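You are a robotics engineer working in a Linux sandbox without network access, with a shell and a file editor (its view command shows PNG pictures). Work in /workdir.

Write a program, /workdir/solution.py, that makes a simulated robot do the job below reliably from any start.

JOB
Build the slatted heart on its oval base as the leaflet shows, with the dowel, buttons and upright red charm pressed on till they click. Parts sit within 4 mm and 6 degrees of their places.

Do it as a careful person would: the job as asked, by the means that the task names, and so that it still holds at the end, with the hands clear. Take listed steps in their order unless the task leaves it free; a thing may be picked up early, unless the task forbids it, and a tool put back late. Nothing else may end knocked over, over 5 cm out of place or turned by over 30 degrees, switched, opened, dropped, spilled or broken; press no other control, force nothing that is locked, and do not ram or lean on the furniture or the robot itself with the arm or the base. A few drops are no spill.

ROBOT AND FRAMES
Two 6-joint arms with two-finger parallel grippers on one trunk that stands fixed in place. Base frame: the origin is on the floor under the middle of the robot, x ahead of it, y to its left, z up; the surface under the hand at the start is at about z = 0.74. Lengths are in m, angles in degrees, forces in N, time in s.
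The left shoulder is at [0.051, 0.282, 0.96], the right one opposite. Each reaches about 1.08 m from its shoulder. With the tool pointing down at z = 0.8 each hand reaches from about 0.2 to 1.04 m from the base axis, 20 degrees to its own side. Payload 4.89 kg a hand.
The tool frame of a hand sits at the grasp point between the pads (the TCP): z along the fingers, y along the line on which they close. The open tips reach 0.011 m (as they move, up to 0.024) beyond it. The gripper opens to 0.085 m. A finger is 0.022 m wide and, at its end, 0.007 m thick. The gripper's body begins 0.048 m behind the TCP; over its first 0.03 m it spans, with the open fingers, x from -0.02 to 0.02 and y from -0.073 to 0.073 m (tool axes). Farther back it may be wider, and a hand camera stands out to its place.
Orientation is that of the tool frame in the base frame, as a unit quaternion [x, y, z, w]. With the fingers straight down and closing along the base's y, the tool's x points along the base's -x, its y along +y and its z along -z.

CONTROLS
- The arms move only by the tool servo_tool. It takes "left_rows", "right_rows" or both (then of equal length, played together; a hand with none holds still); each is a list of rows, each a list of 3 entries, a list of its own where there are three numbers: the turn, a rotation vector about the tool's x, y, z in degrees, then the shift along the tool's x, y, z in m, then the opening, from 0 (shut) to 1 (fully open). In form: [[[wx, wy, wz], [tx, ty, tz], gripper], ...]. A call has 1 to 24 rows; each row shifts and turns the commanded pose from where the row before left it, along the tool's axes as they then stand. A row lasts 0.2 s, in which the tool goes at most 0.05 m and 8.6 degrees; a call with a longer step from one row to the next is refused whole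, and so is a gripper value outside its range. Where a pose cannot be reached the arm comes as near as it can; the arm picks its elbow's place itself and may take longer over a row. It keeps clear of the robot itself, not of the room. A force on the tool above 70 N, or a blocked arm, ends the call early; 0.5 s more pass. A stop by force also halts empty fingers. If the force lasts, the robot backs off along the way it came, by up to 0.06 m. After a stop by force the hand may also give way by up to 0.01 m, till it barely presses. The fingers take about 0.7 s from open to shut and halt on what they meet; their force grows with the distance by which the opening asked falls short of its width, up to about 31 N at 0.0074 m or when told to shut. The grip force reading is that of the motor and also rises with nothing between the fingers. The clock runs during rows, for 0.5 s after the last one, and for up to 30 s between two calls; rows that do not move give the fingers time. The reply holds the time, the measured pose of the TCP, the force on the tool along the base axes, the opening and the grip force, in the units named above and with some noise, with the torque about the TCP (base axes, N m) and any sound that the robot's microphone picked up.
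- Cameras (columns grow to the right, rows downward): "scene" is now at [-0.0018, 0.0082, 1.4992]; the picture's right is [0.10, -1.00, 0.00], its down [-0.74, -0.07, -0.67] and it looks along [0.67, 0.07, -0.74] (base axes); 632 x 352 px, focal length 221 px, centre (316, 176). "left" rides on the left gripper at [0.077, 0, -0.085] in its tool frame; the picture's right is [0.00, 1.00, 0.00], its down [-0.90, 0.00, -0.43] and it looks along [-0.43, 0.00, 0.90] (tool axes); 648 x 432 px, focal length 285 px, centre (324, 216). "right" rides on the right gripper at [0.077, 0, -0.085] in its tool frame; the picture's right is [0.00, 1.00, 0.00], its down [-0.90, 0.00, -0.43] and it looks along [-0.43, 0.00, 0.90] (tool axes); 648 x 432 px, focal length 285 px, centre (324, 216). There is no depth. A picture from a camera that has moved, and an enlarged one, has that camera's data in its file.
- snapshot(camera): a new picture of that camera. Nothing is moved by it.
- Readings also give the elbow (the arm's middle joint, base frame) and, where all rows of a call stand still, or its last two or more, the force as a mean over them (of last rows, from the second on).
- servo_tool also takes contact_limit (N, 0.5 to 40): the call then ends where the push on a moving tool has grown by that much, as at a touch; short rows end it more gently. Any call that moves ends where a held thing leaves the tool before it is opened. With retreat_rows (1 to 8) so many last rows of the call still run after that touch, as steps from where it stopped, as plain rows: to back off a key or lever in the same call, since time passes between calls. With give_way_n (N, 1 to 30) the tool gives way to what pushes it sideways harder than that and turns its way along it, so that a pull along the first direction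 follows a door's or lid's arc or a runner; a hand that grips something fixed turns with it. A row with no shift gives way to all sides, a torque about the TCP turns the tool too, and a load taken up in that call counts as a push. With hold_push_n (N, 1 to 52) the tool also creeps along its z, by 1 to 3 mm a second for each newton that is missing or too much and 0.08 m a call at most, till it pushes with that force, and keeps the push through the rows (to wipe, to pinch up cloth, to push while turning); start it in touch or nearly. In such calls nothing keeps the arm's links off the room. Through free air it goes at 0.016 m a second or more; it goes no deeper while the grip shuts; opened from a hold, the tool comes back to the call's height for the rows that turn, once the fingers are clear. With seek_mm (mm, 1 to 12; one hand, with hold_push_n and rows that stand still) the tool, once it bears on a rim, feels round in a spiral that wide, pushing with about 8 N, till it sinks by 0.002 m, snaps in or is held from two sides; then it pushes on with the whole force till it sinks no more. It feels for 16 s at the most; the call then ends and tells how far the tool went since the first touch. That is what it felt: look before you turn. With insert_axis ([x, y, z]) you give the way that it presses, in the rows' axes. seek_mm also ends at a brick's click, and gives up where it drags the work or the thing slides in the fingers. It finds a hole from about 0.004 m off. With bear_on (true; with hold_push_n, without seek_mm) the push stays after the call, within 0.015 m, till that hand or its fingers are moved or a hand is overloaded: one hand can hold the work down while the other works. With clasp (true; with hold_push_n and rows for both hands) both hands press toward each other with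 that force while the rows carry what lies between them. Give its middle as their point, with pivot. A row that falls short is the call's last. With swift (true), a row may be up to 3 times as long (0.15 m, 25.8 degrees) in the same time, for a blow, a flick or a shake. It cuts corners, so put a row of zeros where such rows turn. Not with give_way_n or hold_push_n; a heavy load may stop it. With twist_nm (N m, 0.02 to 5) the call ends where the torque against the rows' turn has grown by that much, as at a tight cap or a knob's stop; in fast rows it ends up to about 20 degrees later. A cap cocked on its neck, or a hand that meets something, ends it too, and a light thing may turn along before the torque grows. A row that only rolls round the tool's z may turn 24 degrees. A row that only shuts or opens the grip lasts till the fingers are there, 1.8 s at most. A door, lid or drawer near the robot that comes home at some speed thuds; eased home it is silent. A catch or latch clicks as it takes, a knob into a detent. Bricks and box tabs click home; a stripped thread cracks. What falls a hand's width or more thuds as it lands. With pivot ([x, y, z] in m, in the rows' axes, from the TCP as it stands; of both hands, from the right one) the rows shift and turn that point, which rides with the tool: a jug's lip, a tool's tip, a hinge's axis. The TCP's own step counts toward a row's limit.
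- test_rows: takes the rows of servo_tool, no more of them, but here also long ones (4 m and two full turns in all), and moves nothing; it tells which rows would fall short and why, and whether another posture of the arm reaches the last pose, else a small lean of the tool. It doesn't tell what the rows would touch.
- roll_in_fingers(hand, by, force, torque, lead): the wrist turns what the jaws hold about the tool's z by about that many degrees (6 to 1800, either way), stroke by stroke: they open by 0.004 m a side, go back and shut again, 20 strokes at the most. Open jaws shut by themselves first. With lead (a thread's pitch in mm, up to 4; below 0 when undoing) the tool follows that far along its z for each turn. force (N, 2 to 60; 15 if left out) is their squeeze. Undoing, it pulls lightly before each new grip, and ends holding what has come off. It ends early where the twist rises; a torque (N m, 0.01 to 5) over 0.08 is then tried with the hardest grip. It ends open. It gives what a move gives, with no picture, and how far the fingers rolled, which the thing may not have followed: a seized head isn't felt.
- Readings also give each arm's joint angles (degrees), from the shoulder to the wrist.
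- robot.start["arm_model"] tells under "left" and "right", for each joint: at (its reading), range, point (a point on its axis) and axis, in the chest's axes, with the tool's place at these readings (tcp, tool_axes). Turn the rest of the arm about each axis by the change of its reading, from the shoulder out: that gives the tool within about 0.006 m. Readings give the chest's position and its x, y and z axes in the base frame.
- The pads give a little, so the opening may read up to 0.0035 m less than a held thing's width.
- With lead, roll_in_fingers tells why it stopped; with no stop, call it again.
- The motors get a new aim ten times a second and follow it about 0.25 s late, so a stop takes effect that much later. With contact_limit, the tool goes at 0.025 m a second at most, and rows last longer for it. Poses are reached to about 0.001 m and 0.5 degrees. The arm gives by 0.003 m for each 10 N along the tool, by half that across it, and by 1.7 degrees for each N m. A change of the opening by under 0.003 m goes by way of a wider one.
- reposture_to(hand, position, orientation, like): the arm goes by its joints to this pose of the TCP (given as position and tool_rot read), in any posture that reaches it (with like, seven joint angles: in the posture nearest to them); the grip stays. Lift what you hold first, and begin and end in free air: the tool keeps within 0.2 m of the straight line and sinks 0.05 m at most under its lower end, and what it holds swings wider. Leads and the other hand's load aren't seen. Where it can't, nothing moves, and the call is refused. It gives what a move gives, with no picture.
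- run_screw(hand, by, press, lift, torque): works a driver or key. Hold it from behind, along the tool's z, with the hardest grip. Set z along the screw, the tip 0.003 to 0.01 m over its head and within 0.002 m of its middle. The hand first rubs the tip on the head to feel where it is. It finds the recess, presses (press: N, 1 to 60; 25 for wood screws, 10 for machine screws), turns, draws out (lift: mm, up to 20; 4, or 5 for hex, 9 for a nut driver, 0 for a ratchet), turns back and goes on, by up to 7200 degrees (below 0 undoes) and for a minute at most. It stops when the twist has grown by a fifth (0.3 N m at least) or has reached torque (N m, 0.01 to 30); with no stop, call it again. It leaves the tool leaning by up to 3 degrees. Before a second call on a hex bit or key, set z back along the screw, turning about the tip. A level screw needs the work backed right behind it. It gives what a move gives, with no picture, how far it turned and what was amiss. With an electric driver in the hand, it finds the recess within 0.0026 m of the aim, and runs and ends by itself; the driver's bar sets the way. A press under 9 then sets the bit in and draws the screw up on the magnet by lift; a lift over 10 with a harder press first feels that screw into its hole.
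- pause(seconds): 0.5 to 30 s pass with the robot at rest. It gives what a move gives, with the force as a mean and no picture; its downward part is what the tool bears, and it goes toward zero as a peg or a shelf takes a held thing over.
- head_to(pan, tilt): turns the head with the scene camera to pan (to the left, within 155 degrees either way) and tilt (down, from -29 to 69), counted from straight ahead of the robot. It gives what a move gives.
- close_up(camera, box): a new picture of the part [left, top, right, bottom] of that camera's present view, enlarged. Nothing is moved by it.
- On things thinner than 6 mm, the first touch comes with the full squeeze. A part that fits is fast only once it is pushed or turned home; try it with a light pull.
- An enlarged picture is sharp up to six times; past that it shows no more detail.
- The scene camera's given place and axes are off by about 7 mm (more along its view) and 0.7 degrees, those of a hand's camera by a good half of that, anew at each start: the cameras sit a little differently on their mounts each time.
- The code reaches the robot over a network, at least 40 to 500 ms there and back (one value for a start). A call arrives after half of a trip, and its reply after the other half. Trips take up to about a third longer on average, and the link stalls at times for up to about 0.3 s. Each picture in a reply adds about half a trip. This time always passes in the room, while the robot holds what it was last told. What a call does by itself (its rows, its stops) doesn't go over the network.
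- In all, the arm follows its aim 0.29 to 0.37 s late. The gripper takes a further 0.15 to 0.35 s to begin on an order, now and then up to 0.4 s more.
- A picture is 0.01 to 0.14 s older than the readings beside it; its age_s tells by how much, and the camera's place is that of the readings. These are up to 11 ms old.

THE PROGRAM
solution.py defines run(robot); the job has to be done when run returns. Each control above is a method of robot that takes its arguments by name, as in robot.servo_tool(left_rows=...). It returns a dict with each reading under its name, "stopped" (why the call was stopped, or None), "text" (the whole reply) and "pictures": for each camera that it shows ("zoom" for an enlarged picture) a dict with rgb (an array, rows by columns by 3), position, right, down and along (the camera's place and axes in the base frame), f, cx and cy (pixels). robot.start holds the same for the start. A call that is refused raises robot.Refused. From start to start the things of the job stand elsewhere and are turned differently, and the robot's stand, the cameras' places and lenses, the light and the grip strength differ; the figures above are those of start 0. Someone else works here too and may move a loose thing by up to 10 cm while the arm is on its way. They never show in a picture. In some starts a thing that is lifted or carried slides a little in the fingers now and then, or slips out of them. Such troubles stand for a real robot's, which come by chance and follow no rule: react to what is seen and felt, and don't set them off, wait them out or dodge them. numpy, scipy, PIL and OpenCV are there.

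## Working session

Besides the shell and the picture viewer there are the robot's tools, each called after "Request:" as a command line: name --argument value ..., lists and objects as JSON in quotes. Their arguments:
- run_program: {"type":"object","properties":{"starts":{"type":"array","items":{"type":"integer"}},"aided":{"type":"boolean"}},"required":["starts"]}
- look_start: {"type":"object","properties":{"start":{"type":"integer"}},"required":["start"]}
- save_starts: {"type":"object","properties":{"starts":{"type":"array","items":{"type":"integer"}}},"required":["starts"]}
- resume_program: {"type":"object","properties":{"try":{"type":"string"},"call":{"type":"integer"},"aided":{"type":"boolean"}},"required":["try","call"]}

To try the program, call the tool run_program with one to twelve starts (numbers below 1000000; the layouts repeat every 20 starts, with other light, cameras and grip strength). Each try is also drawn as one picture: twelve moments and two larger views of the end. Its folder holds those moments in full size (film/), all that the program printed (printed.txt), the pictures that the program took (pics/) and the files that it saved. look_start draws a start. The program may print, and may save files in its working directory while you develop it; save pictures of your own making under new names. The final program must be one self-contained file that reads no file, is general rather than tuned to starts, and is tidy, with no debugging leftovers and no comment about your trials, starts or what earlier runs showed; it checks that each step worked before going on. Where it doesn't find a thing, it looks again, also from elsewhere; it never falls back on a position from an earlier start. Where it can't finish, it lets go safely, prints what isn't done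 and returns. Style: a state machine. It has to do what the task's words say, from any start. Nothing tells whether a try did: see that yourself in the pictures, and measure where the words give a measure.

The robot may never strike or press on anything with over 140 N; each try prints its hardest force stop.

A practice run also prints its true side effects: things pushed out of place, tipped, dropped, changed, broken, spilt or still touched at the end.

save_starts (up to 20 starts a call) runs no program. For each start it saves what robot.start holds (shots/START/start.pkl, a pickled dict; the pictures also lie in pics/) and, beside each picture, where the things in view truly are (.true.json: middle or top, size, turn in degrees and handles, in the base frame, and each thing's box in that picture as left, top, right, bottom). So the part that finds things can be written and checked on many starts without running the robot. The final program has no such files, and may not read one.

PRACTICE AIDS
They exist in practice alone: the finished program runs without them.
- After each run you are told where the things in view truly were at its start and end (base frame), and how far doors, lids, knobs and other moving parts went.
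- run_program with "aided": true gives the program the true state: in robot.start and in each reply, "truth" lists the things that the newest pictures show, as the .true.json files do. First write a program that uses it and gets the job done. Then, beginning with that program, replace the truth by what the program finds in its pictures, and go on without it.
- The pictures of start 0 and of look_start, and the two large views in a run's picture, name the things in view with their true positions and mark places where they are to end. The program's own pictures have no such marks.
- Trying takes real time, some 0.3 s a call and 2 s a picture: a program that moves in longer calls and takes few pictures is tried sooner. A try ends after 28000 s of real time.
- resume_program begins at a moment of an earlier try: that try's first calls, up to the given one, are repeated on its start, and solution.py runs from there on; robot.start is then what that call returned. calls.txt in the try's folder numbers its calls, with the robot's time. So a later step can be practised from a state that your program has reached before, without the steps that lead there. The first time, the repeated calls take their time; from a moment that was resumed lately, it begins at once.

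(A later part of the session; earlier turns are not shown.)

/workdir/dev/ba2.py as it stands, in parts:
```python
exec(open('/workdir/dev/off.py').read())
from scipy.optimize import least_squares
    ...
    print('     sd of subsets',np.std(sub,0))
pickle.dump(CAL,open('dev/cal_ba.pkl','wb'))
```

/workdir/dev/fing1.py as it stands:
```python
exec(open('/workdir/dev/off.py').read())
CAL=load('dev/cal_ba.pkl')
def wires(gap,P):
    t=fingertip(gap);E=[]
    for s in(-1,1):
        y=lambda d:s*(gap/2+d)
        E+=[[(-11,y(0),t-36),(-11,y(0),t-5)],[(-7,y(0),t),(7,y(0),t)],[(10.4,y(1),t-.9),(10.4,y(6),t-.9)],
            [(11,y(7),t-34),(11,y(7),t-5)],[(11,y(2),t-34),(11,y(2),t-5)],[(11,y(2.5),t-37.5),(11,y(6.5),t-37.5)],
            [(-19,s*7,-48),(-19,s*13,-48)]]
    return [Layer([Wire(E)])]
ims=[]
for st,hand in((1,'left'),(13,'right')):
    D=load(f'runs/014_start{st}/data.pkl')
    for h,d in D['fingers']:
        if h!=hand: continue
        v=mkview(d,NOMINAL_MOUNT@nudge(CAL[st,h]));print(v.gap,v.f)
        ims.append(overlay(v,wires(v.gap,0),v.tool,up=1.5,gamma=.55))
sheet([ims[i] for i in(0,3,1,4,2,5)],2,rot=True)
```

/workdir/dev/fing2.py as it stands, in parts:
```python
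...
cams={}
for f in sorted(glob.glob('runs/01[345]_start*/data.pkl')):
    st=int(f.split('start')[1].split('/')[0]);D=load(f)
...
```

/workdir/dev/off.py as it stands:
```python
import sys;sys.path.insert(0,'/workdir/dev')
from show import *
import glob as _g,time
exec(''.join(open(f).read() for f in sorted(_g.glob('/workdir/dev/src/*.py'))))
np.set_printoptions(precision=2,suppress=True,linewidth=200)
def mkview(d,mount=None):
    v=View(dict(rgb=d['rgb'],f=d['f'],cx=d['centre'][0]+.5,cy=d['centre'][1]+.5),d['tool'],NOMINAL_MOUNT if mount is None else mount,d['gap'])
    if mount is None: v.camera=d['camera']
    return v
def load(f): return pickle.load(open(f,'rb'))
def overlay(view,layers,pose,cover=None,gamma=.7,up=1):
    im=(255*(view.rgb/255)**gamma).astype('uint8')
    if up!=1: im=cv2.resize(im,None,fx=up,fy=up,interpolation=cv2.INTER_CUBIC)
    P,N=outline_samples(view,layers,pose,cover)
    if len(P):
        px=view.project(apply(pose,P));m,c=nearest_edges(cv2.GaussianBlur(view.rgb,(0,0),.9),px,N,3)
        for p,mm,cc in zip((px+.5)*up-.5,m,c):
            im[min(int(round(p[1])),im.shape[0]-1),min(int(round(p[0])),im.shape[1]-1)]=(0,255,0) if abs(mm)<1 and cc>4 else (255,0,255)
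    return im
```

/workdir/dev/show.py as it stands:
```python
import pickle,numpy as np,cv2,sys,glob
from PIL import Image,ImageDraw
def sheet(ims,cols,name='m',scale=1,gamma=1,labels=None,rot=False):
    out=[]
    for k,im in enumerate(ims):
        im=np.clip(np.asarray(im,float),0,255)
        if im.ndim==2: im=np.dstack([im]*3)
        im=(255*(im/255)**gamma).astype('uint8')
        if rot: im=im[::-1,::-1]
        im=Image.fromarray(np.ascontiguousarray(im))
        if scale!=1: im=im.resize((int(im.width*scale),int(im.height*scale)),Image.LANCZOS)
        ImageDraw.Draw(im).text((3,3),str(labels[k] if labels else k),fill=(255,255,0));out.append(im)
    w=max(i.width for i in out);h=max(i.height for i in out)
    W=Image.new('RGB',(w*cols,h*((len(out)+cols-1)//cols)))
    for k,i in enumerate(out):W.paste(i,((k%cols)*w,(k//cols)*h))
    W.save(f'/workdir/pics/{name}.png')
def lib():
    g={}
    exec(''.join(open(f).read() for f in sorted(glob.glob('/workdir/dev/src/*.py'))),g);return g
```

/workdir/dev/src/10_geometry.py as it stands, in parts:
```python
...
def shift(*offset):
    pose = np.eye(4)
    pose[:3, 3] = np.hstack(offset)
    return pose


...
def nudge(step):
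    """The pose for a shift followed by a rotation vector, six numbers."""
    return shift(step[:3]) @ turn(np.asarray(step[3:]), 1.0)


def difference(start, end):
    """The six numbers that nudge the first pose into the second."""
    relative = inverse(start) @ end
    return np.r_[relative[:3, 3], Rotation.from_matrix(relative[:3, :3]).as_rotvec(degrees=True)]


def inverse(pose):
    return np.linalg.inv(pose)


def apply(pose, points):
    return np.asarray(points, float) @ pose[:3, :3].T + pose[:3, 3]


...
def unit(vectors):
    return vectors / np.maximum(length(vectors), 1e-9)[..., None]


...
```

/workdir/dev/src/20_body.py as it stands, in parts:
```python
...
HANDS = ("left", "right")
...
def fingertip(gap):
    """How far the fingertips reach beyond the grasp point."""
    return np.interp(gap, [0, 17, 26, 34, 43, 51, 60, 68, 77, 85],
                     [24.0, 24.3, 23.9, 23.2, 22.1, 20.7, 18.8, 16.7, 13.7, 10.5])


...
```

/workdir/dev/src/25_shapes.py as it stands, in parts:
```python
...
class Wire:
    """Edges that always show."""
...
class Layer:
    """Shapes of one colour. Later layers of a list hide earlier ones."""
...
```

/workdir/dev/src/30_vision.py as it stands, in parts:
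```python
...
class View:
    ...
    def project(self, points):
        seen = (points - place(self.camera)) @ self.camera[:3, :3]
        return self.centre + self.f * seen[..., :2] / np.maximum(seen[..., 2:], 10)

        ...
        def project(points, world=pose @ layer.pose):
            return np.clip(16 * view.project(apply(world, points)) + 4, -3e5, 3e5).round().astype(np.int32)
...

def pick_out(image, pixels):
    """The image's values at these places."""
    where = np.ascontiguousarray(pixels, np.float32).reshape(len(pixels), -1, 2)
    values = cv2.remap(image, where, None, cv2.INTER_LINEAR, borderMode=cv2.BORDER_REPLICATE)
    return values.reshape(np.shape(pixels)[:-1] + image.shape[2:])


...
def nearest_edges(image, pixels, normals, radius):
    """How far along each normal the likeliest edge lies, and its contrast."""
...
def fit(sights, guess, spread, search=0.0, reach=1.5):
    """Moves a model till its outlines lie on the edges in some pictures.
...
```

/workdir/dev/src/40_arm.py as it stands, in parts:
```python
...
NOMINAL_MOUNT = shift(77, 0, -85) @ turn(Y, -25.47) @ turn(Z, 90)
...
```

View /workdir/start0/pics/000_scene.png

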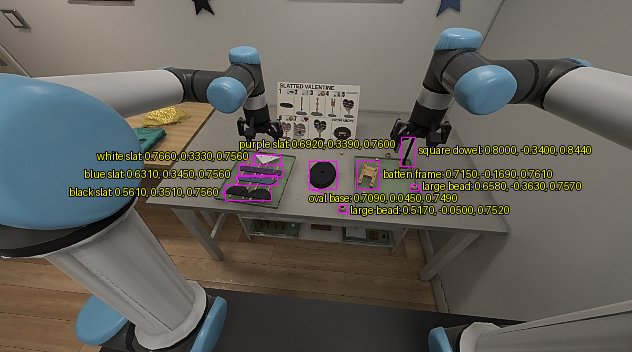

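```bash
cd /workdir && python3 dev/fing1.py
```

```text
85.1 585.5
50.4 585.5
17.2 585.5
85.1 585.5
50.4 585.5
17.2 585.5
```

View /workdir/pics/m.png

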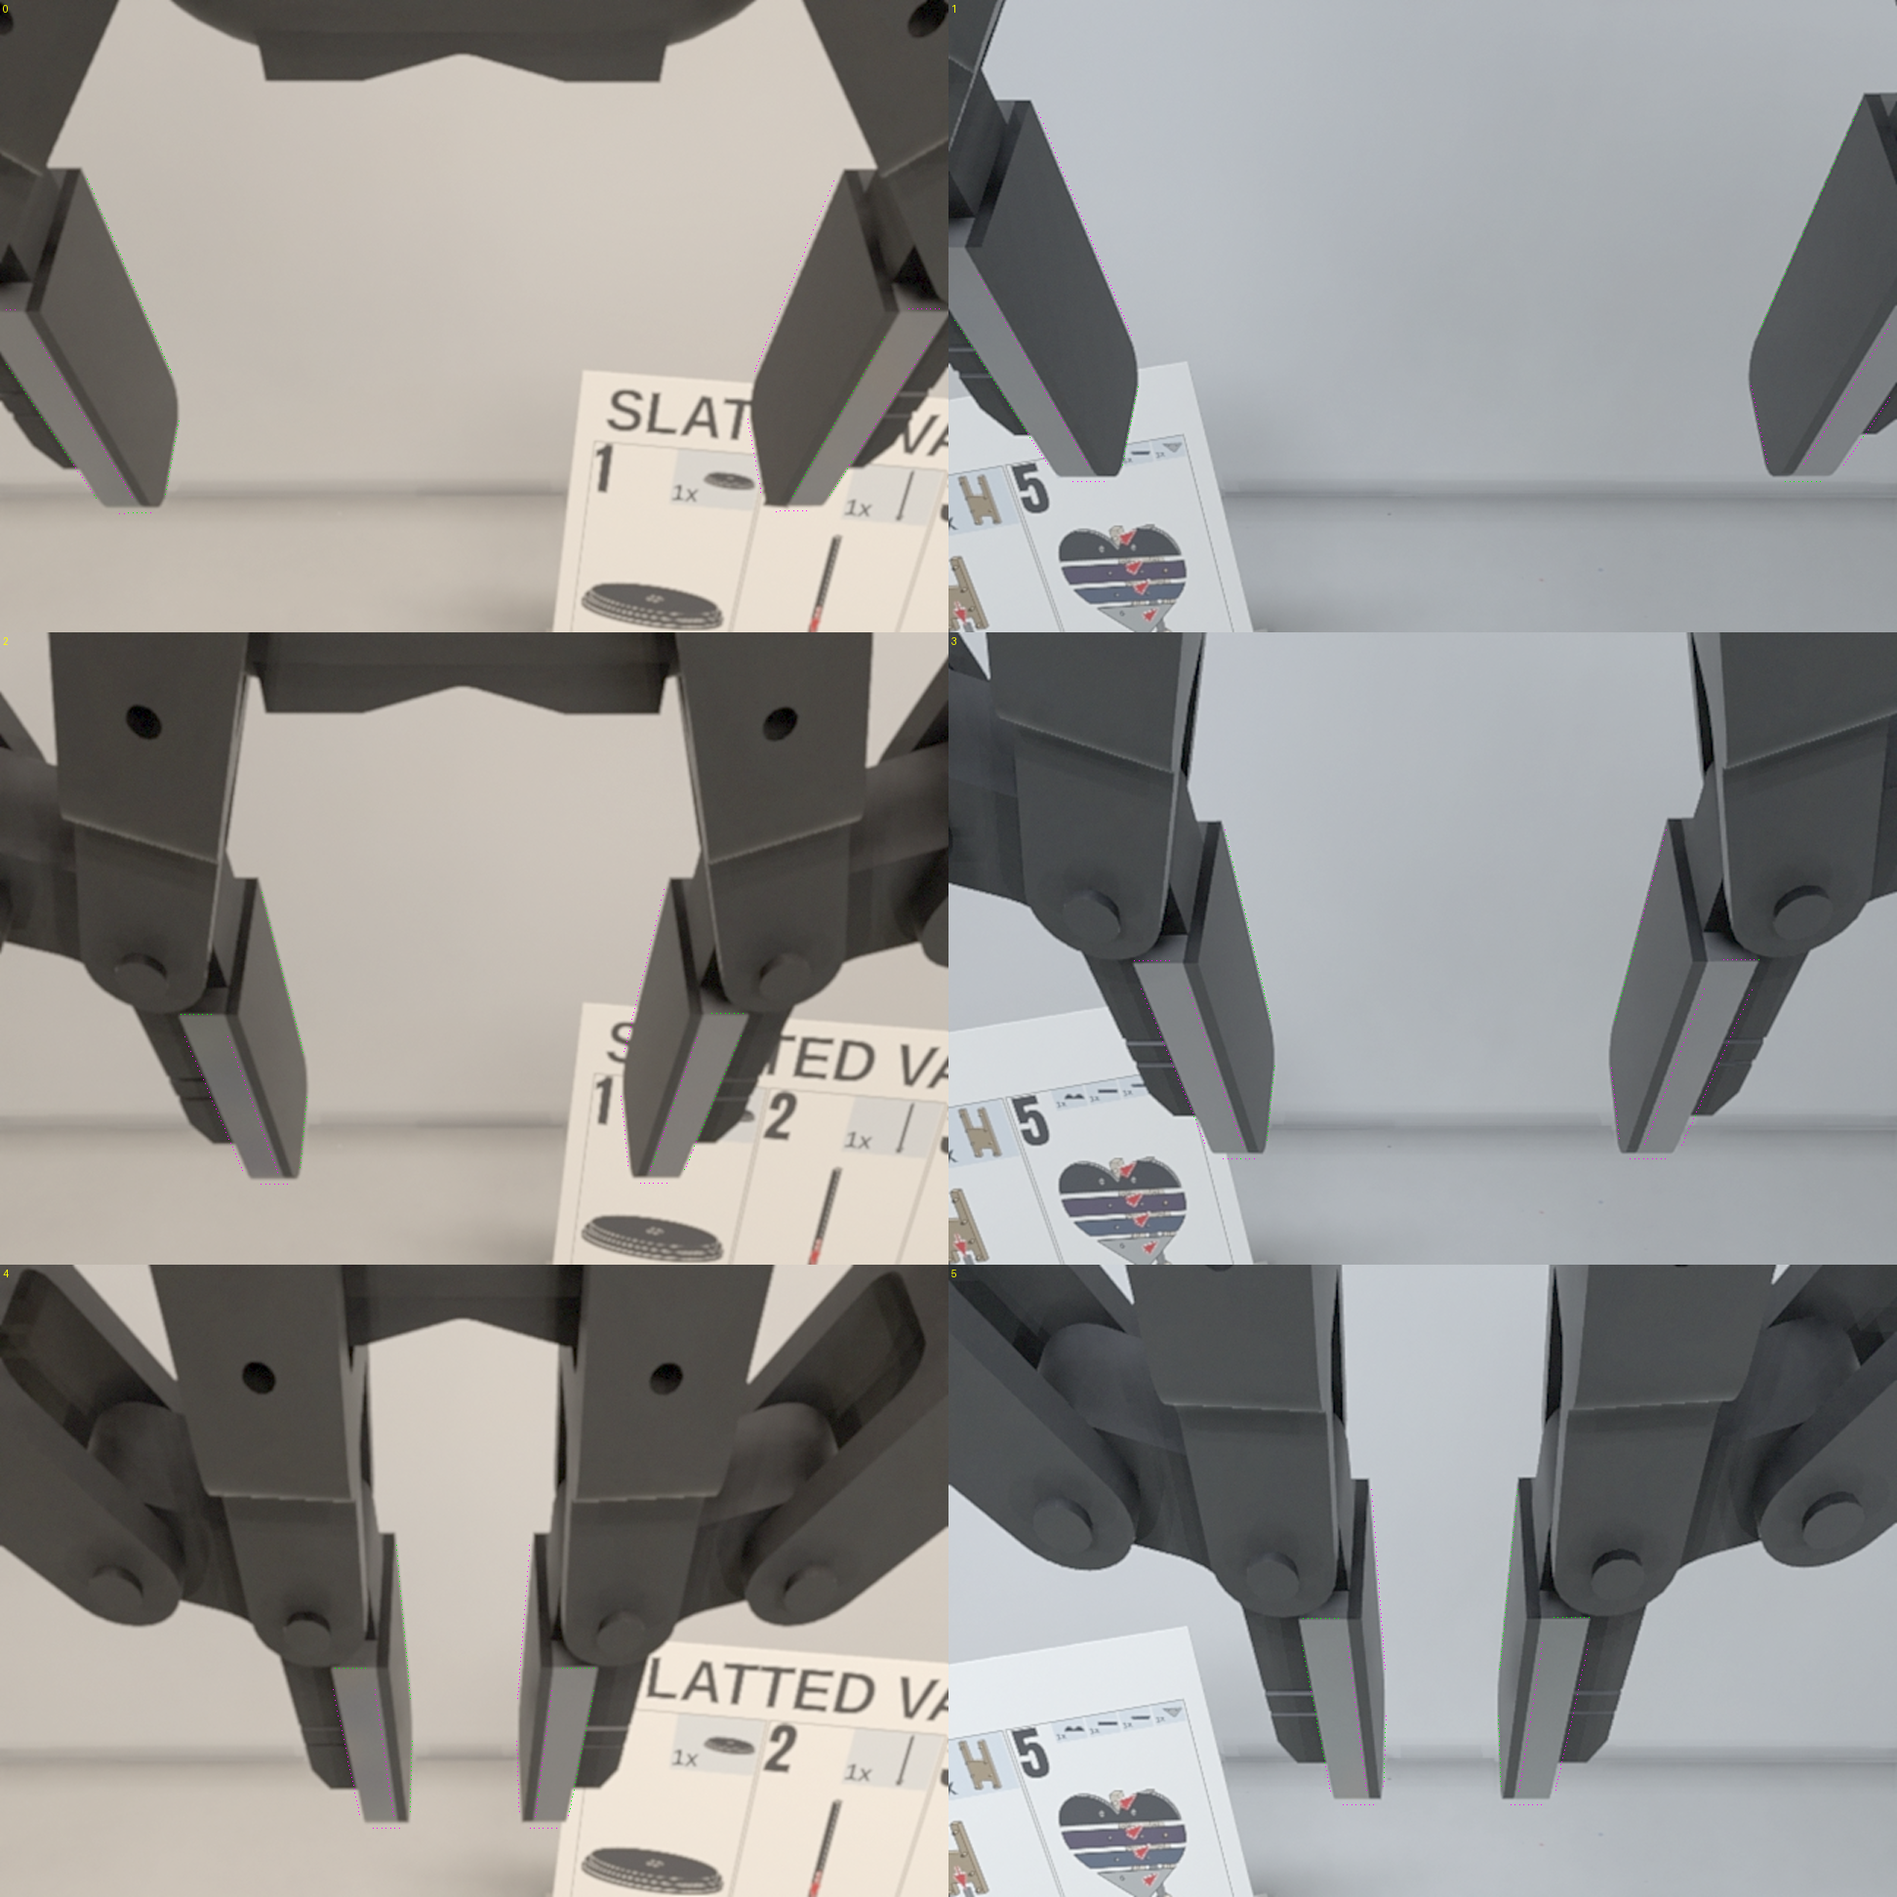

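```bash
cd /workdir && cat > dev/fing3.py <<'EOF'
exec(open('/workdir/dev/off.py').read())
CAL=load('dev/cal_ba.pkl')
cams={}
for f in sorted(glob.glob('runs/01[345]_start*/data.pkl')):
    st=int(f.split('start')[1].split('/')[0]);D=load(f)
    for h,d in D['fingers']:
        d=dict(d);d['tool']=np.eye(4);cams.setdefault((st,h),[]).append(mkview(d,NOMINAL_MOUNT))
names='w e0 t85 t50 t17 ct a b L pz vz lean ft fx'.split()
P0=np.array([11,0,10.5,20.9,24.3,2.0,1.6,6.8,37.5,-46,-46,0.0,37.5,5.4])
SP=np.array([.3,.3,.5,.5,.5,2,.5,.5,.5,3,3,.2,2,3])
def E(gap,P):
    w,e0,t85,t50,t17,ct,a,b,L,pz,vz,lean,ft,fx=P
    t=t85 if gap>80 else t50-(gap-50.2)*.19 if gap>40 else t17
    o=[]
    for s in(-1,1):
        def p(x,d,z): return (x,s*(gap/2+e0+d+lean*(z+18)/18),t+z)
        o+=[[p(-w,0,-35),p(-w,0,-6)],[p(-6,0,0),p(6,0,0)],[p(10.4,1,-ct),p(10.4,5.5,-ct)],
            [p(w,b,-34),p(w,b,-14)],[p(w,a,-34),p(w,a,-5)],[p(w,2.5,-L),p(w,5.5,-L)],[p(-w,.5,-ft),p(-w,2.5,-ft)]]
        if gap>40: o+=[[(fx,s*8.5,pz),(fx,s*15.5,pz)]]
    return np.array(o,float)
def samples(gap,P,n=10):
    e=E(gap,P);k=np.linspace(0,1,n)[None,:,None];return (e[:,:1]*(1-k)+e[:,1:]*k).reshape(-1,3),np.repeat(e[:,1]-e[:,0],n,0)
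keys=list(cams);M={}
for k in keys:
    if k in CAL: M[k]=CAL[k].copy();continue
    best=None
    for dz in(-6,-3,0,3,6):
        g=shift(NOMINAL_MOUNT[:3,2]*dz)
        F=fit([(v,[Layer([Wire(E(v.gap,P0))])],None) for v in cams[k]],g,(5,5,5,.5,.5,.5),search=7,reach=1.5)
        if best is None or F.support>best.support: best=F
        print(round(F.support,2),end=' ')
    M[k]=difference(NOMINAL_MOUNT,inverse(best.pose)@NOMINAL_MOUNT);print(k,M[k],best.doubt)
P=P0.copy();n=len(P)
for v in sum(cams.values(),[]): v.im=cv2.GaussianBlur(v.rgb,(0,0),.9)
def proj(v,m,P):
    v.camera=NOMINAL_MOUNT@nudge(m);S,D=samples(v.gap,P);return v.project(S),v.project(S+.01*D)
for it,rad in enumerate((6,5,4,3,2,2)):
    N=n+6*len(keys);A=np.zeros((N,N));B=np.zeros(N);A[:n,:n]=np.diag(1/SP**2);B[:n]=(P0-P)/SP**2;res={}
    for i,k in enumerate(keys):
        sl=slice(n+6*i,n+6*i+6);sd=np.array([.3,.3,.3,.08,.08,.08]) if k in CAL else np.array([3,3,3,.4,.4,.4]);A[sl,sl]+=np.diag(1/sd**2);B[sl]+=(CAL.get(k,np.zeros(6))-M[k])/sd**2
        for v in cams[k]:
            p,q=proj(v,M[k],P);nr=unit(q-p)[:,::-1]*(1,-1);m,c=nearest_edges(v.im,p,nr,rad)
            ok=((p>5)&(p<v.size-5)).all(1)
            J=np.zeros((len(p),N))
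            for j in range(n): J[:,j]=((proj(v,M[k],P+.01*np.eye(n)[j])[0]-p)*nr).sum(1)/.01
            for j in range(6): J[:,n+6*i+j]=((proj(v,M[k]+.01*np.eye(6)[j],P)[0]-p)*nr).sum(1)/.01
            w=ok*np.clip((c-2)/12,0,1)/(1+(m/(rad*.5))**2)**2*.5
            A+=J.T@(J*w[:,None]);B+=J.T@(w*m)
            res.setdefault(round(v.gap/17),[]).append(np.where(ok&(c>3),m,np.nan).reshape(-1,10))
    s=np.linalg.solve(A,B);P+=s[:n]
    for i,k in enumerate(keys): M[k]+=s[n+6*i:n+6*i+6]
print(dict(zip(names,P.round(2))))
for g,r in res.items():
    r=np.nanmedian(np.array(r),2);print(g,np.nanmedian(r,0),'\n ',np.nanmedian(abs(r-np.nanmedian(r,0)),0)*1.48)
for k in keys: print(k,M[k],M[k]-CAL[k] if k in CAL else '')
pickle.dump((P,M),open('dev/fing3.pkl','wb'))
EOF
time python3 dev/fing3.py 2>&1 | grep -v Warn
```

```text
  r=np.nanmedian(np.array(r),2);print(g,np.nanmedian(r,0),'\n ',np.nanmedian(abs(r-np.nanmedian(r,0)),0)*1.48)
0.28 0.24 0.22 0.98 0.98 (0, 'right') [ 2.42  0.46 -7.32  0.37 -0.06 -0.07] [0.03 0.02 0.06 0.07 0.1  0.07]
0.96 0.95 0.95 0.79 0.65 (0, 'left') [ 1.18 -3.38  2.76  0.46 -0.07  0.36] [0.03 0.01 0.06 0.07 0.13 0.06]
0.27 0.9 0.9 0.9 0.9 (11, 'right') [ 0.85 -0.34 -2.01 -0.19  0.01  0.32] [0.05 0.02 0.07 0.09 0.15 0.1 ]
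0.3 0.3 0.96 0.96 0.96 (11, 'left') [ 3.62 -2.73 -4.58  0.17 -0.04  0.27] [0.04 0.02 0.07 0.08 0.15 0.09]
0.29 0.35 0.96 0.96 0.96 (12, 'right') [ 0.58 -1.28 -5.4   0.19 -0.04 -0.05] [0.04 0.02 0.07 0.08 0.14 0.09]
0.32 0.29 0.98 0.98 0.98 (12, 'left') [-2.39  1.97 -5.74  0.78 -0.24 -0.12] [0.05 0.02 0.07 0.09 0.13 0.09]
0.94 0.75 0.56 0.47 0.47 (16, 'right') [ 1.55 -1.54  9.35 -0.07  0.13 -0.48] [0.04 0.02 0.07 0.08 0.16 0.08]
0.32 0.31 0.75 0.98 0.98 (16, 'left') [-0.18  2.49 -4.76  0.66  0.11 -0.22] [0.05 0.03 0.07 0.09 0.12 0.11]
0.96 0.96 0.96 0.96 0.27 (3, 'right') [ 3.93  4.69  5.22  0.03 -0.42  0.14] [0.04 0.02 0.07 0.08 0.13 0.08]
0.79 0.79 0.96 0.96 0.71 (3, 'left') [ 0.46  4.71 -0.8   1.09  0.05 -0.08] [0.05 0.03 0.07 0.08 0.13 0.09]
0.26 0.97 0.97 0.97 0.97 (4, 'right') [ 3.68 -3.77 -0.57  0.24 -0.19  0.02] [0.05 0.02 0.08 0.09 0.17 0.08]
0.36 0.94 0.94 0.88 0.8 (4, 'left') [ 4.44 -5.43  0.03  0.07 -0.28  0.07] [0.05 0.02 0.08 0.09 0.19 0.09]
0.94 0.94 0.94 0.94 0.68 (5, 'right') [-0.66  1.34  1.51 -0.49  0.02  0.23] [0.04 0.02 0.07 0.08 0.14 0.08]
0.92 0.92 0.92 0.69 0.74 (5, 'left') [-4.48  1.82  4.47 -0.25 -0.06  0.05] [0.04 0.02 0.07 0.08 0.14 0.08]
0.95 0.96 0.96 0.95 0.68 (6, 'right') [-2.95 -0.1   2.12  0.01  0.14 -0.07] [0.04 0.02 0.08 0.08 0.15 0.08]
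0.27 0.35 0.7 0.92 0.92 (6, 'left') [ 0.66  0.89 -4.38  0.18 -0.08 -0.17] [0.05 0.03 0.07 0.1  0.12 0.11]
0.96 0.96 0.96 0.96 0.22 (7, 'right') [ 5.64  3.61  4.93 -0.47  0.16  0.08] [0.04 0.03 0.07 0.08 0.15 0.09]
0.97 0.97 0.97 0.97 0.97 (7, 'left') [0.19 4.55 1.32 0.56 0.07 0.04] [0.04 0.02 0.07 0.08 0.14 0.09]
0.31 0.27 0.98 0.98 0.98 (8, 'right') [ 0.82  1.58 -6.06  0.51 -0.47  0.25] [0.05 0.02 0.07 0.09 0.13 0.09]
0.3 0.79 0.98 0.98 0.99 (8, 'left') [ 4.01  3.89 -2.46  0.56 -0.32 -0.25] [0.05 0.03 0.08 0.09 0.14 0.09]
0.41 0.94 0.94 0.94 0.94 (9, 'right') [-0.51  2.29 -0.78  0.62  0.36  0.18] [0.04 0.02 0.07 0.09 0.14 0.09]
0.31 0.95 0.95 0.96 0.96 (9, 'left') [-2.68  0.59 -0.09  0.53  0.16 -0.26] [0.05 0.03 0.07 0.08 0.13 0.09]
{'w': np.float64(10.98), 'e0': np.float64(0.08), 't85': np.float64(10.99), 't50': np.float64(21.08), 't17': np.float64(24.34), 'ct': np.float64(2.7), 'a': np.float64(1.49), 'b': np.float64(6.6), 'L': np.float64(37.52), 'pz': np.float64(-48.6), 'vz': np.float64(-46.0), 'lean': np.float64(0.0), 'ft': np.float64(37.4), 'fx': np.float64(10.17)}
5 [ 0.1   0.09  0.01  0.11  0.09 -0.01 -0.05 -0.04 -0.13 -0.08  0.   -0.11 -0.11  0.01  0.02 -0.01] 
  [0.32 0.28 0.17 0.19 0.15 0.15 0.21 0.09 0.24 0.25 0.23 0.18 0.19 0.14 0.19 0.11]
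3 [-0.2  -0.2   0.02 -0.23 -0.25  0.04 -0.   -0.02  0.2   0.21  0.05  0.18  0.25 -0.04  0.07 -0.04] 
  [0.27 0.35 0.24 0.33 0.31 0.21 0.16 0.09 0.25 0.26 0.16 0.31 0.31 0.17 0.14 0.11]
1 [ 0.11  0.13  0.05  0.12  0.02 -0.03 -0.06 -0.09 -0.1   0.06 -0.1  -0.07  0.07  0.03] 
  [0.22 0.21 0.23 0.28 0.16 0.17 0.17 0.24 0.18 0.15 0.26 0.18 0.2  0.16]
(0, 'right') [ 2.42 -0.45 -6.84 -0.14 -0.07 -0.09] 
(0, 'left') [ 1.22 -3.74  3.08  0.21 -0.09  0.37] 
(1, 'right') [-3.81 -0.92  0.09 -0.06 -0.29 -0.57] [ 0.12 -0.1   0.02 -0.05  0.01  0.01]
(1, 'left') [-0.13  0.39 -5.35  0.08 -0.5   0.2 ] [ 0.13  0.19  0.65  0.04  0.01 -0.06]
(13, 'right') [ 0.89 -2.91  3.3  -0.32  0.82 -0.1 ] [-0.14 -0.   -0.05 -0.02  0.    0.05]
(13, 'left') [-4.34  1.11 -1.55  0.04 -0.21 -0.08] [-0.12  0.29 -0.57  0.02  0.    0.07]
(2, 'right') [-1.67  0.61  3.5  -0.26 -0.14 -0.34] [-0.01  0.03  0.18 -0.   -0.    0.01]
(2, 'left') [-0.15 -3.2  -1.3   0.11 -0.11  0.27] [-0.08  0.19 -0.07  0.    0.01  0.04]
(10, 'right') [-1.76  0.01 -1.51  0.15  0.11  0.02] [-0.04  0.51 -0.07  0.03  0.01  0.02]
(10, 'left') [-1.04 -1.01 -6.84 -0.29 -0.3   0.26] [ 0.04  0.   -0.15 -0.03  0.   -0.02]
(11, 'right') [ 0.85  0.06 -1.89  0.05  0.02  0.34] 
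(11, 'left') [ 3.61 -2.77 -4.45  0.11 -0.03  0.26] 
(12, 'right') [ 0.59 -1.27 -5.17  0.2  -0.04 -0.05] 
(12, 'left') [-2.37  0.98 -5.25  0.22 -0.25 -0.12] 
(15, 'right') [-1.11  0.56  1.82  0.21 -0.08 -0.21] [-0.05  0.02  0.36 -0.01 -0.    0.02]
(15, 'left') [-2.6   0.54  4.64 -0.16  0.14  0.16] [-0.    0.14  0.17 -0.   -0.01 -0.02]
(16, 'right') [ 1.57 -1.21  9.48  0.13  0.12 -0.45] 
(16, 'left') [-0.17  1.62 -4.29  0.17  0.1  -0.24] 
(3, 'right') [ 3.94  4.63  5.36 -0.04 -0.42  0.15] 
(3, 'left') [ 0.5   3.9  -0.41  0.64  0.04 -0.08] 
(4, 'right') [ 3.75 -3.97 -0.19  0.12 -0.22  0.03] 
(4, 'left') [ 4.47 -5.14  0.11  0.25 -0.31  0.05] 
(5, 'right') [-0.66  1.71  1.6  -0.29  0.    0.2 ] 
(5, 'left') [-4.48  2.32  4.39  0.06 -0.07  0.05] 
(6, 'right') [-2.95 -0.76  2.54 -0.41  0.15 -0.02] 
(6, 'left') [ 0.68 -0.12 -4.01 -0.41 -0.09 -0.16] 
(7, 'right') [ 5.63  3.83  4.98 -0.34  0.16  0.08] 
(7, 'left') [0.14 4.21 1.64 0.36 0.09 0.03] 
(8, 'right') [ 0.75  0.47 -5.59 -0.12 -0.44  0.26] 
(8, 'left') [ 3.93  3.23 -2.04  0.2  -0.28 -0.24] 
(9, 'right') [-0.48  1.68 -0.5   0.23  0.37  0.21] 
(9, 'left') [-2.61  0.24  0.07  0.28  0.14 -0.26] 
real	0m18.857s
user	0m18.409s
sys	0m3.286s
```

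```bash
cd /workdir && python3 - <<'EOF'
import re
s=open('dev/src/20_body.py').read()
s=s.replace("[24.0, 24.3, 23.9, 23.2, 22.1, 20.7, 18.8, 16.7, 13.7, 10.5])","[24.0, 24.35, 24.0, 23.4, 22.3, 20.95, 19.1, 17.0, 14.1, 11.0])")
open('dev/src/20_body.py','w').write(s)
s=open('dev/src/30_vision.py').read()
s=s.replace('''def pick_out(''','''def gripper_edges(gap):
    """The edges of the pads and the palm that the hand's own camera sees."""
    pad = np.array([[(-11, 0, -35), (-11, 0, -6)], [(-6, 0, 0), (6, 0, 0)],
                    [(10.4, 1, -2.7), (10.4, 5.5, -2.7)], [(11, 6.6, -34), (11, 6.6, -14)],
                    [(11, 1.5, -34), (11, 1.5, -5)], [(11, 2.5, -37.5), (11, 5.5, -37.5)],
                    [(-11, 0.5, -37.4), (-11, 2.5, -37.4)]]) + (0, gap / 2 + 0.08, fingertip(gap))
    palm = np.array([[(10.17, 8.5, -48.6), (10.17, 15.5, -48.6)]])
    edges = np.vstack([pad, palm]) if gap > 40 else pad
    return [Layer([Wire(np.vstack([edges, edges * (1, -1, 1)]))])]


def pick_out(''')
open('dev/src/30_vision.py','w').write(s)
EOF
cat > dev/fing4.py <<'EOF'
exec(open('/workdir/dev/off.py').read())
CAL=load('dev/cal_ba.pkl');P,M=load('dev/fing3.pkl');out={}
for f in sorted(glob.glob('runs/01[345]_start*/data.pkl')):
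    st=int(f.split('start')[1].split('/')[0]);D=load(f)
    for hand in HANDS:
        vs=[mkview(dict(d,tool=np.eye(4)),NOMINAL_MOUNT) for h,d in D['fingers'] if h==hand]
        S=[(v,gripper_edges(v.gap),None) for v in vs]
        F=max((fit(S,shift(NOMINAL_MOUNT[:3,2]*dz),(5,5,5,.4,.4,.4),search=8,reach=1.5) for dz in(-6,0,6)),key=lambda F:F.support)
        m=difference(NOMINAL_MOUNT,inverse(F.pose)@NOMINAL_MOUNT);out[st,hand]=NOMINAL_MOUNT@nudge(m)
        if (st,hand) in CAL:
            A=NOMINAL_MOUNT@nudge(CAL[st,hand]);E=out[st,hand]@inverse(A)
            print(st,hand,round(F.support,2),m-CAL[st,hand],'at tip',apply(E,(0,0,20))-(0,0,20),'at 100',apply(E,(0,0,100))-(0,0,100))
        else: print(st,hand,round(F.support,2),m-M[st,hand])
pickle.dump(out,open('dev/mounts.pkl','wb'))
EOF
python3 dev/fing4.py
```

```text
0 left 0.99 [-0.01 -0.08  0.01 -0.04  0.01  0.  ]
0 right 1.0 [ 0.    0.04 -0.01  0.03  0.    0.01]
1 left 1.0 [ 0.02  0.47  0.7   0.18  0.05 -0.09] at tip [-0.38  0.17  0.68] at 100 [-0.12  0.17  0.68]
1 right 1.0 [ 0.22 -0.25 -0.01 -0.12 -0.03  0.05] at tip [ 0.    0.13 -0.07] at 100 [-0.17  0.12 -0.07]
13 left 1.0 [-0.09  0.29 -0.61  0.03 -0.01  0.1 ] at tip [ 0.04 -0.14 -0.64] at 100 [ 0.08 -0.09 -0.64]
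13 right 1.0 [-0.07  0.04 -0.06  0.   -0.02  0.07] at tip [-0.01 -0.15 -0.07] at 100 [-0.01 -0.15 -0.07]
2 left 0.82 [-0.13  0.21 -0.04  0.02  0.03  0.04] at tip [-0.15 -0.08 -0.11] at 100 [-0.13 -0.02 -0.11]
2 right 1.0 [-0.03  0.04  0.17  0.01  0.01  0.01] at tip [-0.09 -0.01  0.15] at 100 [-0.07  0.01  0.15]
10 left 1.0 [-0.06  0.02 -0.16 -0.01  0.04 -0.04] at tip [ 0.03  0.05 -0.17] at 100 [ 0.01  0.08 -0.17]
10 right 1.0 [-0.07  0.91 -0.06  0.26  0.03  0.04] at tip [-0.31 -0.02 -0.09] at 100 [ 0.06  0.04 -0.09]
11 left 0.99 [ 0.06 -0.09 -0.04 -0.04 -0.02  0.02]
11 right 1.0 [ 0.01 -0.09 -0.02 -0.05 -0.    0.01]
12 left 1.0 [-0.02  0.1   0.01  0.06  0.01  0.  ]
12 right 1.0 [-0.   -0.18 -0.04 -0.09  0.    0.  ]
15 left 1.0 [-0.02  0.27  0.22  0.08  0.   -0.03] at tip [-0.19 -0.01  0.19] at 100 [-0.08 -0.02  0.19]
15 right 1.0 [-0.04  0.14  0.37  0.06 -0.01  0.03] at tip [-0.18 -0.06  0.36] at 100 [-0.09 -0.05  0.36]
16 left 0.99 [ 0.03  0.06 -0.01  0.03 -0.01  0.02]
16 right 1.0 [ 0.01 -0.2   0.08 -0.12 -0.    0.  ]
3 left 0.98 [-0.03  0.1   0.01  0.05  0.01 -0.01]
3 right 0.99 [ 0.04 -0.04 -0.02 -0.01 -0.02  0.  ]
4 left 0.99 [-0.01 -0.3   0.06 -0.16  0.01  0.01]
4 right 0.99 [-0.02 -0.21 -0.04 -0.1   0.01 -0.01]
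5 left 0.99 [ 0.01 -0.01 -0.02 -0.01 -0.    0.01]
5 right 1.0 [ 0.02 -0.14 -0.04 -0.07 -0.01  0.01]
6 left 0.97 [ 0.06  0.42  0.05  0.23 -0.03 -0.  ]
6 right 0.99 [-0.02  0.01 -0.01  0.01  0.   -0.01]
7 left 0.98 [ 0.02  0.03 -0.01  0.02 -0.01  0.  ]
7 right 1.0 [-0.02 -0.12 -0.04 -0.06  0.01 -0.01]
8 left 1.0 [ 0.09  0.04  0.01  0.03 -0.04  0.01]
8 right 1.0 [ 0.04  0.23  0.03  0.13 -0.02 -0.  ]
9 left 1.0 [-0.02  0.16  0.02  0.08  0.01 -0.01]
9 right 0.98 [-0.07  0.18  0.05  0.1   0.03 -0.02]
```

```bash
cd /workdir && cat dev/vlib.py | head -50; cat dev/meas1.py | head -40; python3 -c "
import pickle
d=pickle.load(open('runs/004_start0/black.pkl','rb'));print(type(d), {k:(getattr(v,'shape',v)) for k,v in d.items()})
d=pickle.load(open('runs/013_start0/data.pkl','rb'))
for o in d['truth']: print(o)"
```

```text
import pickle,numpy as np,cv2
from scipy.spatial.transform import Rotation as Rot
np.set_printoptions(precision=3,suppress=True,linewidth=200)
CAL0={'left':([1.518,-4.361,3.463],[0.137,-0.139,0.471]),'right':([2.323,-0.65,-6.9],[-0.176,-0.063,-0.127])}
def load(f,h):
    p=pickle.load(open(f,'rb'));Rc=Rot.from_matrix(np.array([p['right'],p['down'],p['along']]).T).as_matrix()
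    t,w=CAL0[h]
    p['C']=p['position']+Rc@np.array(t)/1000;p['R']=Rc@Rot.from_rotvec(np.radians(w)).as_matrix()
    return p
def proj(p,P):
    q=(np.asarray(P)-p['C'])@p['R']
    return np.stack([p['cx']+p['f']*q[...,0]/q[...,2],p['cy']+p['f']*q[...,1]/q[...,2]],-1)
def ortho(p,c,yaw,w,h,res):
    a=np.radians(yaw);ex=np.array([np.cos(a),np.sin(a),0]);ey=np.array([-np.sin(a),np.cos(a),0])
    u=(np.arange(int(w/res))+.5)*res-w/2;v=h/2-(np.arange(int(h/res))+.5)*res
    P=np.array(c)+u[None,:,None]*ex+v[:,None,None]*ey
    uv=proj(p,P).astype('float32')-0.5
    return cv2.remap(p['rgb'],uv[...,0],uv[...,1],cv2.INTER_CUBIC)
import sys;sys.path.insert(0,'dev')
from vlib import *
D='runs/004_start0/'
res=0.0002
for n,c,seed in(('black',[0.561,0.351,0.759],(0.05,0)),('blue',[0.631,0.345,0.759],(0,0)),('purple',[0.692,0.339,0.759],(0,0)),('white',[0.766,0.333,0.759],(0,0))):
    p=load(D+n+'.pkl','left');w,h=0.23,0.08
    o=ortho(p,c,-95,w,h,res)
    cv2.imwrite(f'pics/o_{n}.png',o[...,::-1])
    lab=cv2.cvtColor(cv2.GaussianBlur(o,(0,0),1),cv2.COLOR_RGB2LAB).astype(float)
    s=(int((h/2-seed[1])/res),int((w/2+seed[0])/res))
    ref=lab[s[0]-5:s[0]+5,s[1]-5:s[1]+5].mean((0,1))
    dist=np.sqrt((((lab-ref)*[0.45,1,1])**2).sum(-1))
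    m=(dist<{'black':10,'blue':11,'purple':13,'white':16}[n]).astype('uint8')
    k,L=cv2.connectedComponents(m);m=(L==L[s]).astype('uint8')
    cs,hi=cv2.findContours(m,cv2.RETR_CCOMP,cv2.CHAIN_APPROX_NONE)
    for cc,hh in zip(cs,hi[0]):
        pts=np.c_[(cc[:,0,0]+.5)*res-w/2,h/2-(cc[:,0,1]+.5)*res]*1000
        if hh[3]<0:
            ap=cv2.approxPolyDP(pts.astype('float32'),0.4,True)[:,0]
            print(n,'outline',ap.round(1).tolist())
        elif len(pts)>40:
            print(n,'hole',(pts.max(0)+pts.min(0))/2,pts.max(0)-pts.min(0))
from PIL import Image,ImageDraw
def grid(o,w,h,res,name,step=0.01):
    im=Image.fromarray((255*(o/255.)**0.7).astype('uint8'));d=ImageDraw.Draw(im)
    for x in np.arange(-0.2,0.2,step):
        u=(x+w/2)/res;d.line([u,0,u,8],fill='yellow');d.text((u+1,8),f'{x*1000:.0f}',fill='yellow')
        v=(h/2-x)/res;d.line([0,v,8,v],fill='yellow');d.text((9,v-5),f'{x*1000:.0f}',fill='yellow')
    im.save(name)
p=load(D+'frame.pkl','right')
grid(ortho(p,[0.715,-0.169,0.763],73+90,0.16,0.08,0.0002),0.16,0.08,0.0002,'pics/a.png')
grid(ortho(p,[0.715,-0.169,0.776],73+90,0.16,0.08,0.0002),0.16,0.08,0.0002,'pics/b.png')
p=load(D+'basehole.pkl','right')
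grid(ortho(p,[0.709,0.045,0.759],173,0.04,0.04,0.0001),0.04,0.04,0.0001,'pics/c.png',0.005)
p=load(D+'charm.pkl','right')
grid(ortho(p,[0.726,-0.313,0.758],-41,0.04,0.04,0.0001),0.04,0.04,0.0001,'pics/d.png',0.005)
p=load(D+'bead.pkl','right')
grid(ortho(p,[0.517,-0.05,0.763],0,0.04,0.04,0.0001),0.04,0.04,0.0001,'pics/e.png',0.005)
p=load(D+'base.pkl','right')
grid(ortho(p,[0.709,0.045,0.759],173,0.2,0.16,0.0004),0.2,0.16,0.0004,'pics/f.png',0.02)
<class 'dict'> {'position': (3,), 'right': (3,), 'down': (3,), 'along': (3,), 'f': 574.5, 'cx': 330.1, 'cy': 353.3, 'age_s': 0.038, 'rgb': (432, 648, 3)}
```

```bash
cd /workdir && python3 dev/meas1.py; python3 - <<'EOF'
exec(open('/workdir/dev/off.py').read())
ims=[np.array(Image.open(f'pics/o_{n}.png')) for n in('black','purple','blue','white')]
sheet(ims,1,scale=.8,gamma=.7)
EOF
```

```text
black outline [[-101.30000305175781, -24.299999237060547], [-100.9000015258789, -27.899999618530273], [-91.5, -28.5], [-88.5, -30.100000381469727], [-78.9000015258789, -31.299999237060547], [-76.69999694824219, -32.29999923706055], [-75.69999694824219, -28.700000762939453], [-68.9000015258789, -28.299999237060547], [-67.69999694824219, -29.700000762939453], [-66.9000015258789, -39.900001525878906], [-64.0999984741211, -39.900001525878906], [-63.5, -38.70000076293945], [-63.900001525878906, -38.29999923706055], [-61.5, -35.099998474121094], [-61.900001525878906, -34.70000076293945], [-59.29999923706055, -31.5], [-58.099998474121094, -30.899999618530273], [-53.099998474121094, -30.899999618530273], [-51.5, -30.299999237060547], [-39.099998474121094, -30.899999618530273], [-28.700000762939453, -30.299999237060547], [-27.5, -30.899999618530273], [-24.299999237060547, -30.899999618530273], [-21.700000762939453, -33.099998474121094], [-21.5,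 -36.900001525878906], [-20.700000762939453, -37.900001525878906], [-21.100000381469727, -37.70000076293945], [-20.5, -37.5], [-20.299999237060547, -30.100000381469727], [-19.5, -28.299999237060547], [-12.100000381469727, -28.5], [-11.5, -29.700000762939453], [-11.5, -33.900001525878906], [-9.300000190734863, -32.099998474121094], [-5.900000095367432, -31.5], [-5.5, -30.899999618530273], [-0.10000000149011612, -30.299999237060547], [8.100000381469727, -30.899999618530273], [10.300000190734863, -32.5], [10.899999618530273, -35.29999923706055], [10.5, -36.099998474121094], [11.5, -38.70000076293945], [12.100000381469727, -38.099998474121094], [12.300000190734863, -29.899999618530273], [12.699999809265137, -28.700000762939453], [13.899999618530273, -28.100000381469727], [19.700000762939453, -28.100000381469727], [20.700000762939453, -28.899999618530273], [21.299999237060547, -31.700000762939453], [28.5, -30.899999618530273], [30.299999237060547, -30.100000381469727], [30.700000762939453, -30.700000762939453], [31.299999237060547, -30.100000381469727], [32.5, -30.700000762939453], [33.900001525878906, -30.100000381469727], [43.900001525878906, -30.100000381469727], [46.29999923706055, -30.700000762939453], [56.5, -30.100000381469727], [59.099998474121094, -30.899999618530273], [62.099998474121094, -30.700000762939453], [64.69999694824219, -31.899999618530273], [65.30000305175781, -33.70000076293945], [66.30000305175781, -34.099998474121094], [65.5, -37.70000076293945], [66.69999694824219, -39.29999923706055], [67.30000305175781, -32.70000076293945], [66.9000015258789, -32.29999923706055], [68.0999984741211, -29.5], [69.5, -28.299999237060547], [75.69999694824219, -28.100000381469727], [76.69999694824219, -29.100000381469727], [76.9000015258789, -31.700000762939453], [78.30000305175781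, -31.700000762939453], [79.69999694824219, -30.899999618530273], [81.30000305175781, -31.100000381469727], [83.9000015258789, -29.700000762939453], [84.30000305175781, -30.299999237060547], [84.9000015258789, -29.700000762939453], [85.69999694824219, -30.100000381469727], [85.30000305175781, -29.299999237060547], [86.0999984741211, -29.899999618530273], [88.9000015258789, -28.700000762939453], [91.30000305175781, -29.299999237060547], [91.69999694824219, -28.700000762939453], [99.5, -28.100000381469727], [101.5, -27.299999237060547], [101.0999984741211, -19.299999237060547], [98.30000305175781, -9.5], [94.9000015258789, -1.5], [88.9000015258789, 7.300000190734863], [81.30000305175781, 14.5], [76.69999694824219, 17.299999237060547], [68.9000015258789, 20.5], [67.5, 21.700000762939453], [61.29999923706055, 23.100000381469727], [52.70000076293945, 23.700000762939453], [41.70000076293945, 22.899999618530273], [31.5, 19.899999618530273], [21.100000381469727, 14.899999618530273], [19.899999618530273, 12.899999618530273], [12.5, 7.5], [11.899999618530273, 8.300000190734863], [11.699999809265137, 14.300000190734863], [10.5, 9.699999809265137], [11.300000190734863, 8.300000190734863], [11.300000190734863, 6.699999809265137], [6.900000095367432, 1.2999999523162842], [4.300000190734863, -0.10000000149011612], [2.9000000953674316, 0.10000000149011612], [2.5, 0.8999999761581421], [1.100000023841858, 0.8999999761581421], [-0.699999988079071, -0.10000000149011612], [-3.299999952316284, 0.10000000149011612], [-4.099999904632568, -0.8999999761581421], [-6.900000095367432, 1.5], [-9.300000190734863, 5.300000190734863], [-19.899999618530273, 13.300000190734863], [-20.700000762939453, 17.299999237060547], [-22.299999237060547, 15.699999809265137], [-31.5, 20.100000381469727], [-41.099998474121094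, 22.899999618530273], [-53.29999923706055, 23.700000762939453], [-61.70000076293945, 23.5], [-65.0999984741211, 22.700000762939453], [-66.0999984741211, 23.5], [-66.0999984741211, 22.299999237060547], [-68.5, 20.5], [-76.0999984741211, 17.5], [-80.69999694824219, 14.699999809265137], [-89.9000015258789, 5.699999809265137], [-94.30000305175781, -0.699999988079071], [-98.5, -10.300000190734863], [-100.9000015258789, -19.100000381469727]]
black hole [26.9 -8.8] [6.8 7. ]
black hole [-26.6  -8.8] [7. 7.]
blue outline [[-94.30000305175781, 11.300000190734863], [-87.30000305175781, -1.100000023841858], [-75.69999694824219, -14.699999809265137], [-74.0999984741211, -15.5], [72.9000015258789, -15.899999618530273], [75.0999984741211, -15.100000381469727], [77.30000305175781, -13.300000190734863], [86.69999694824219, -2.0999999046325684], [94.5, 10.899999618530273], [93.9000015258789, 11.5], [76.9000015258789, 12.100000381469727], [74.69999694824219, 11.300000190734863], [63.70000076293945, 12.100000381469727], [25.5, 12.100000381469727], [19.899999618530273, 11.5], [5.699999809265137, 12.100000381469727], [-13.5, 11.5], [-89.30000305175781, 11.899999618530273]]
blue hole [26.8 -2.1] [7.4 7.2]
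blue hole [-26.7  -2.1] [7.6 7.6]
purple outline [[101.9000015258789, 12.100000381469727], [79.0999984741211, 12.899999618530273], [69.9000015258789, 12.300000190734863], [65.0999984741211, 13.100000381469727], [18.899999618530273, 12.5], [-79.69999694824219, 12.899999618530273], [-103.30000305175781, 12.5], [-103.69999694824219, 11.100000381469727], [-103.0999984741211, -2.299999952316284], [-99.30000305175781, -17.299999237060547], [-97.0999984741211, -18.100000381469727], [93.5, -18.299999237060547], [96.69999694824219, -17.899999618530273], [97.9000015258789, -16.899999618530273], [101.5, -2.0999999046325684]]
purple hole [26.1 -2.4] [7.2 7. ]
purple hole [-27.4  -2.4] [7.4 7.4]
purple hole [70.  -1.3] [8.6 8. ]
white outline [[65.9000015258789, 27.899999618530273], [62.29999923706055, 28.299999237060547], [-65.5, 27.5], [-35.29999923706055, -0.699999988079071], [-2.0999999046325684, -29.899999618530273], [0.30000001192092896, -31.299999237060547], [34.900001525878906, -1.100000023841858]]
white hole [26.7 16.7] [7.6 7.6]
white hole [-26.9  16.7] [8.4 8. ]
```

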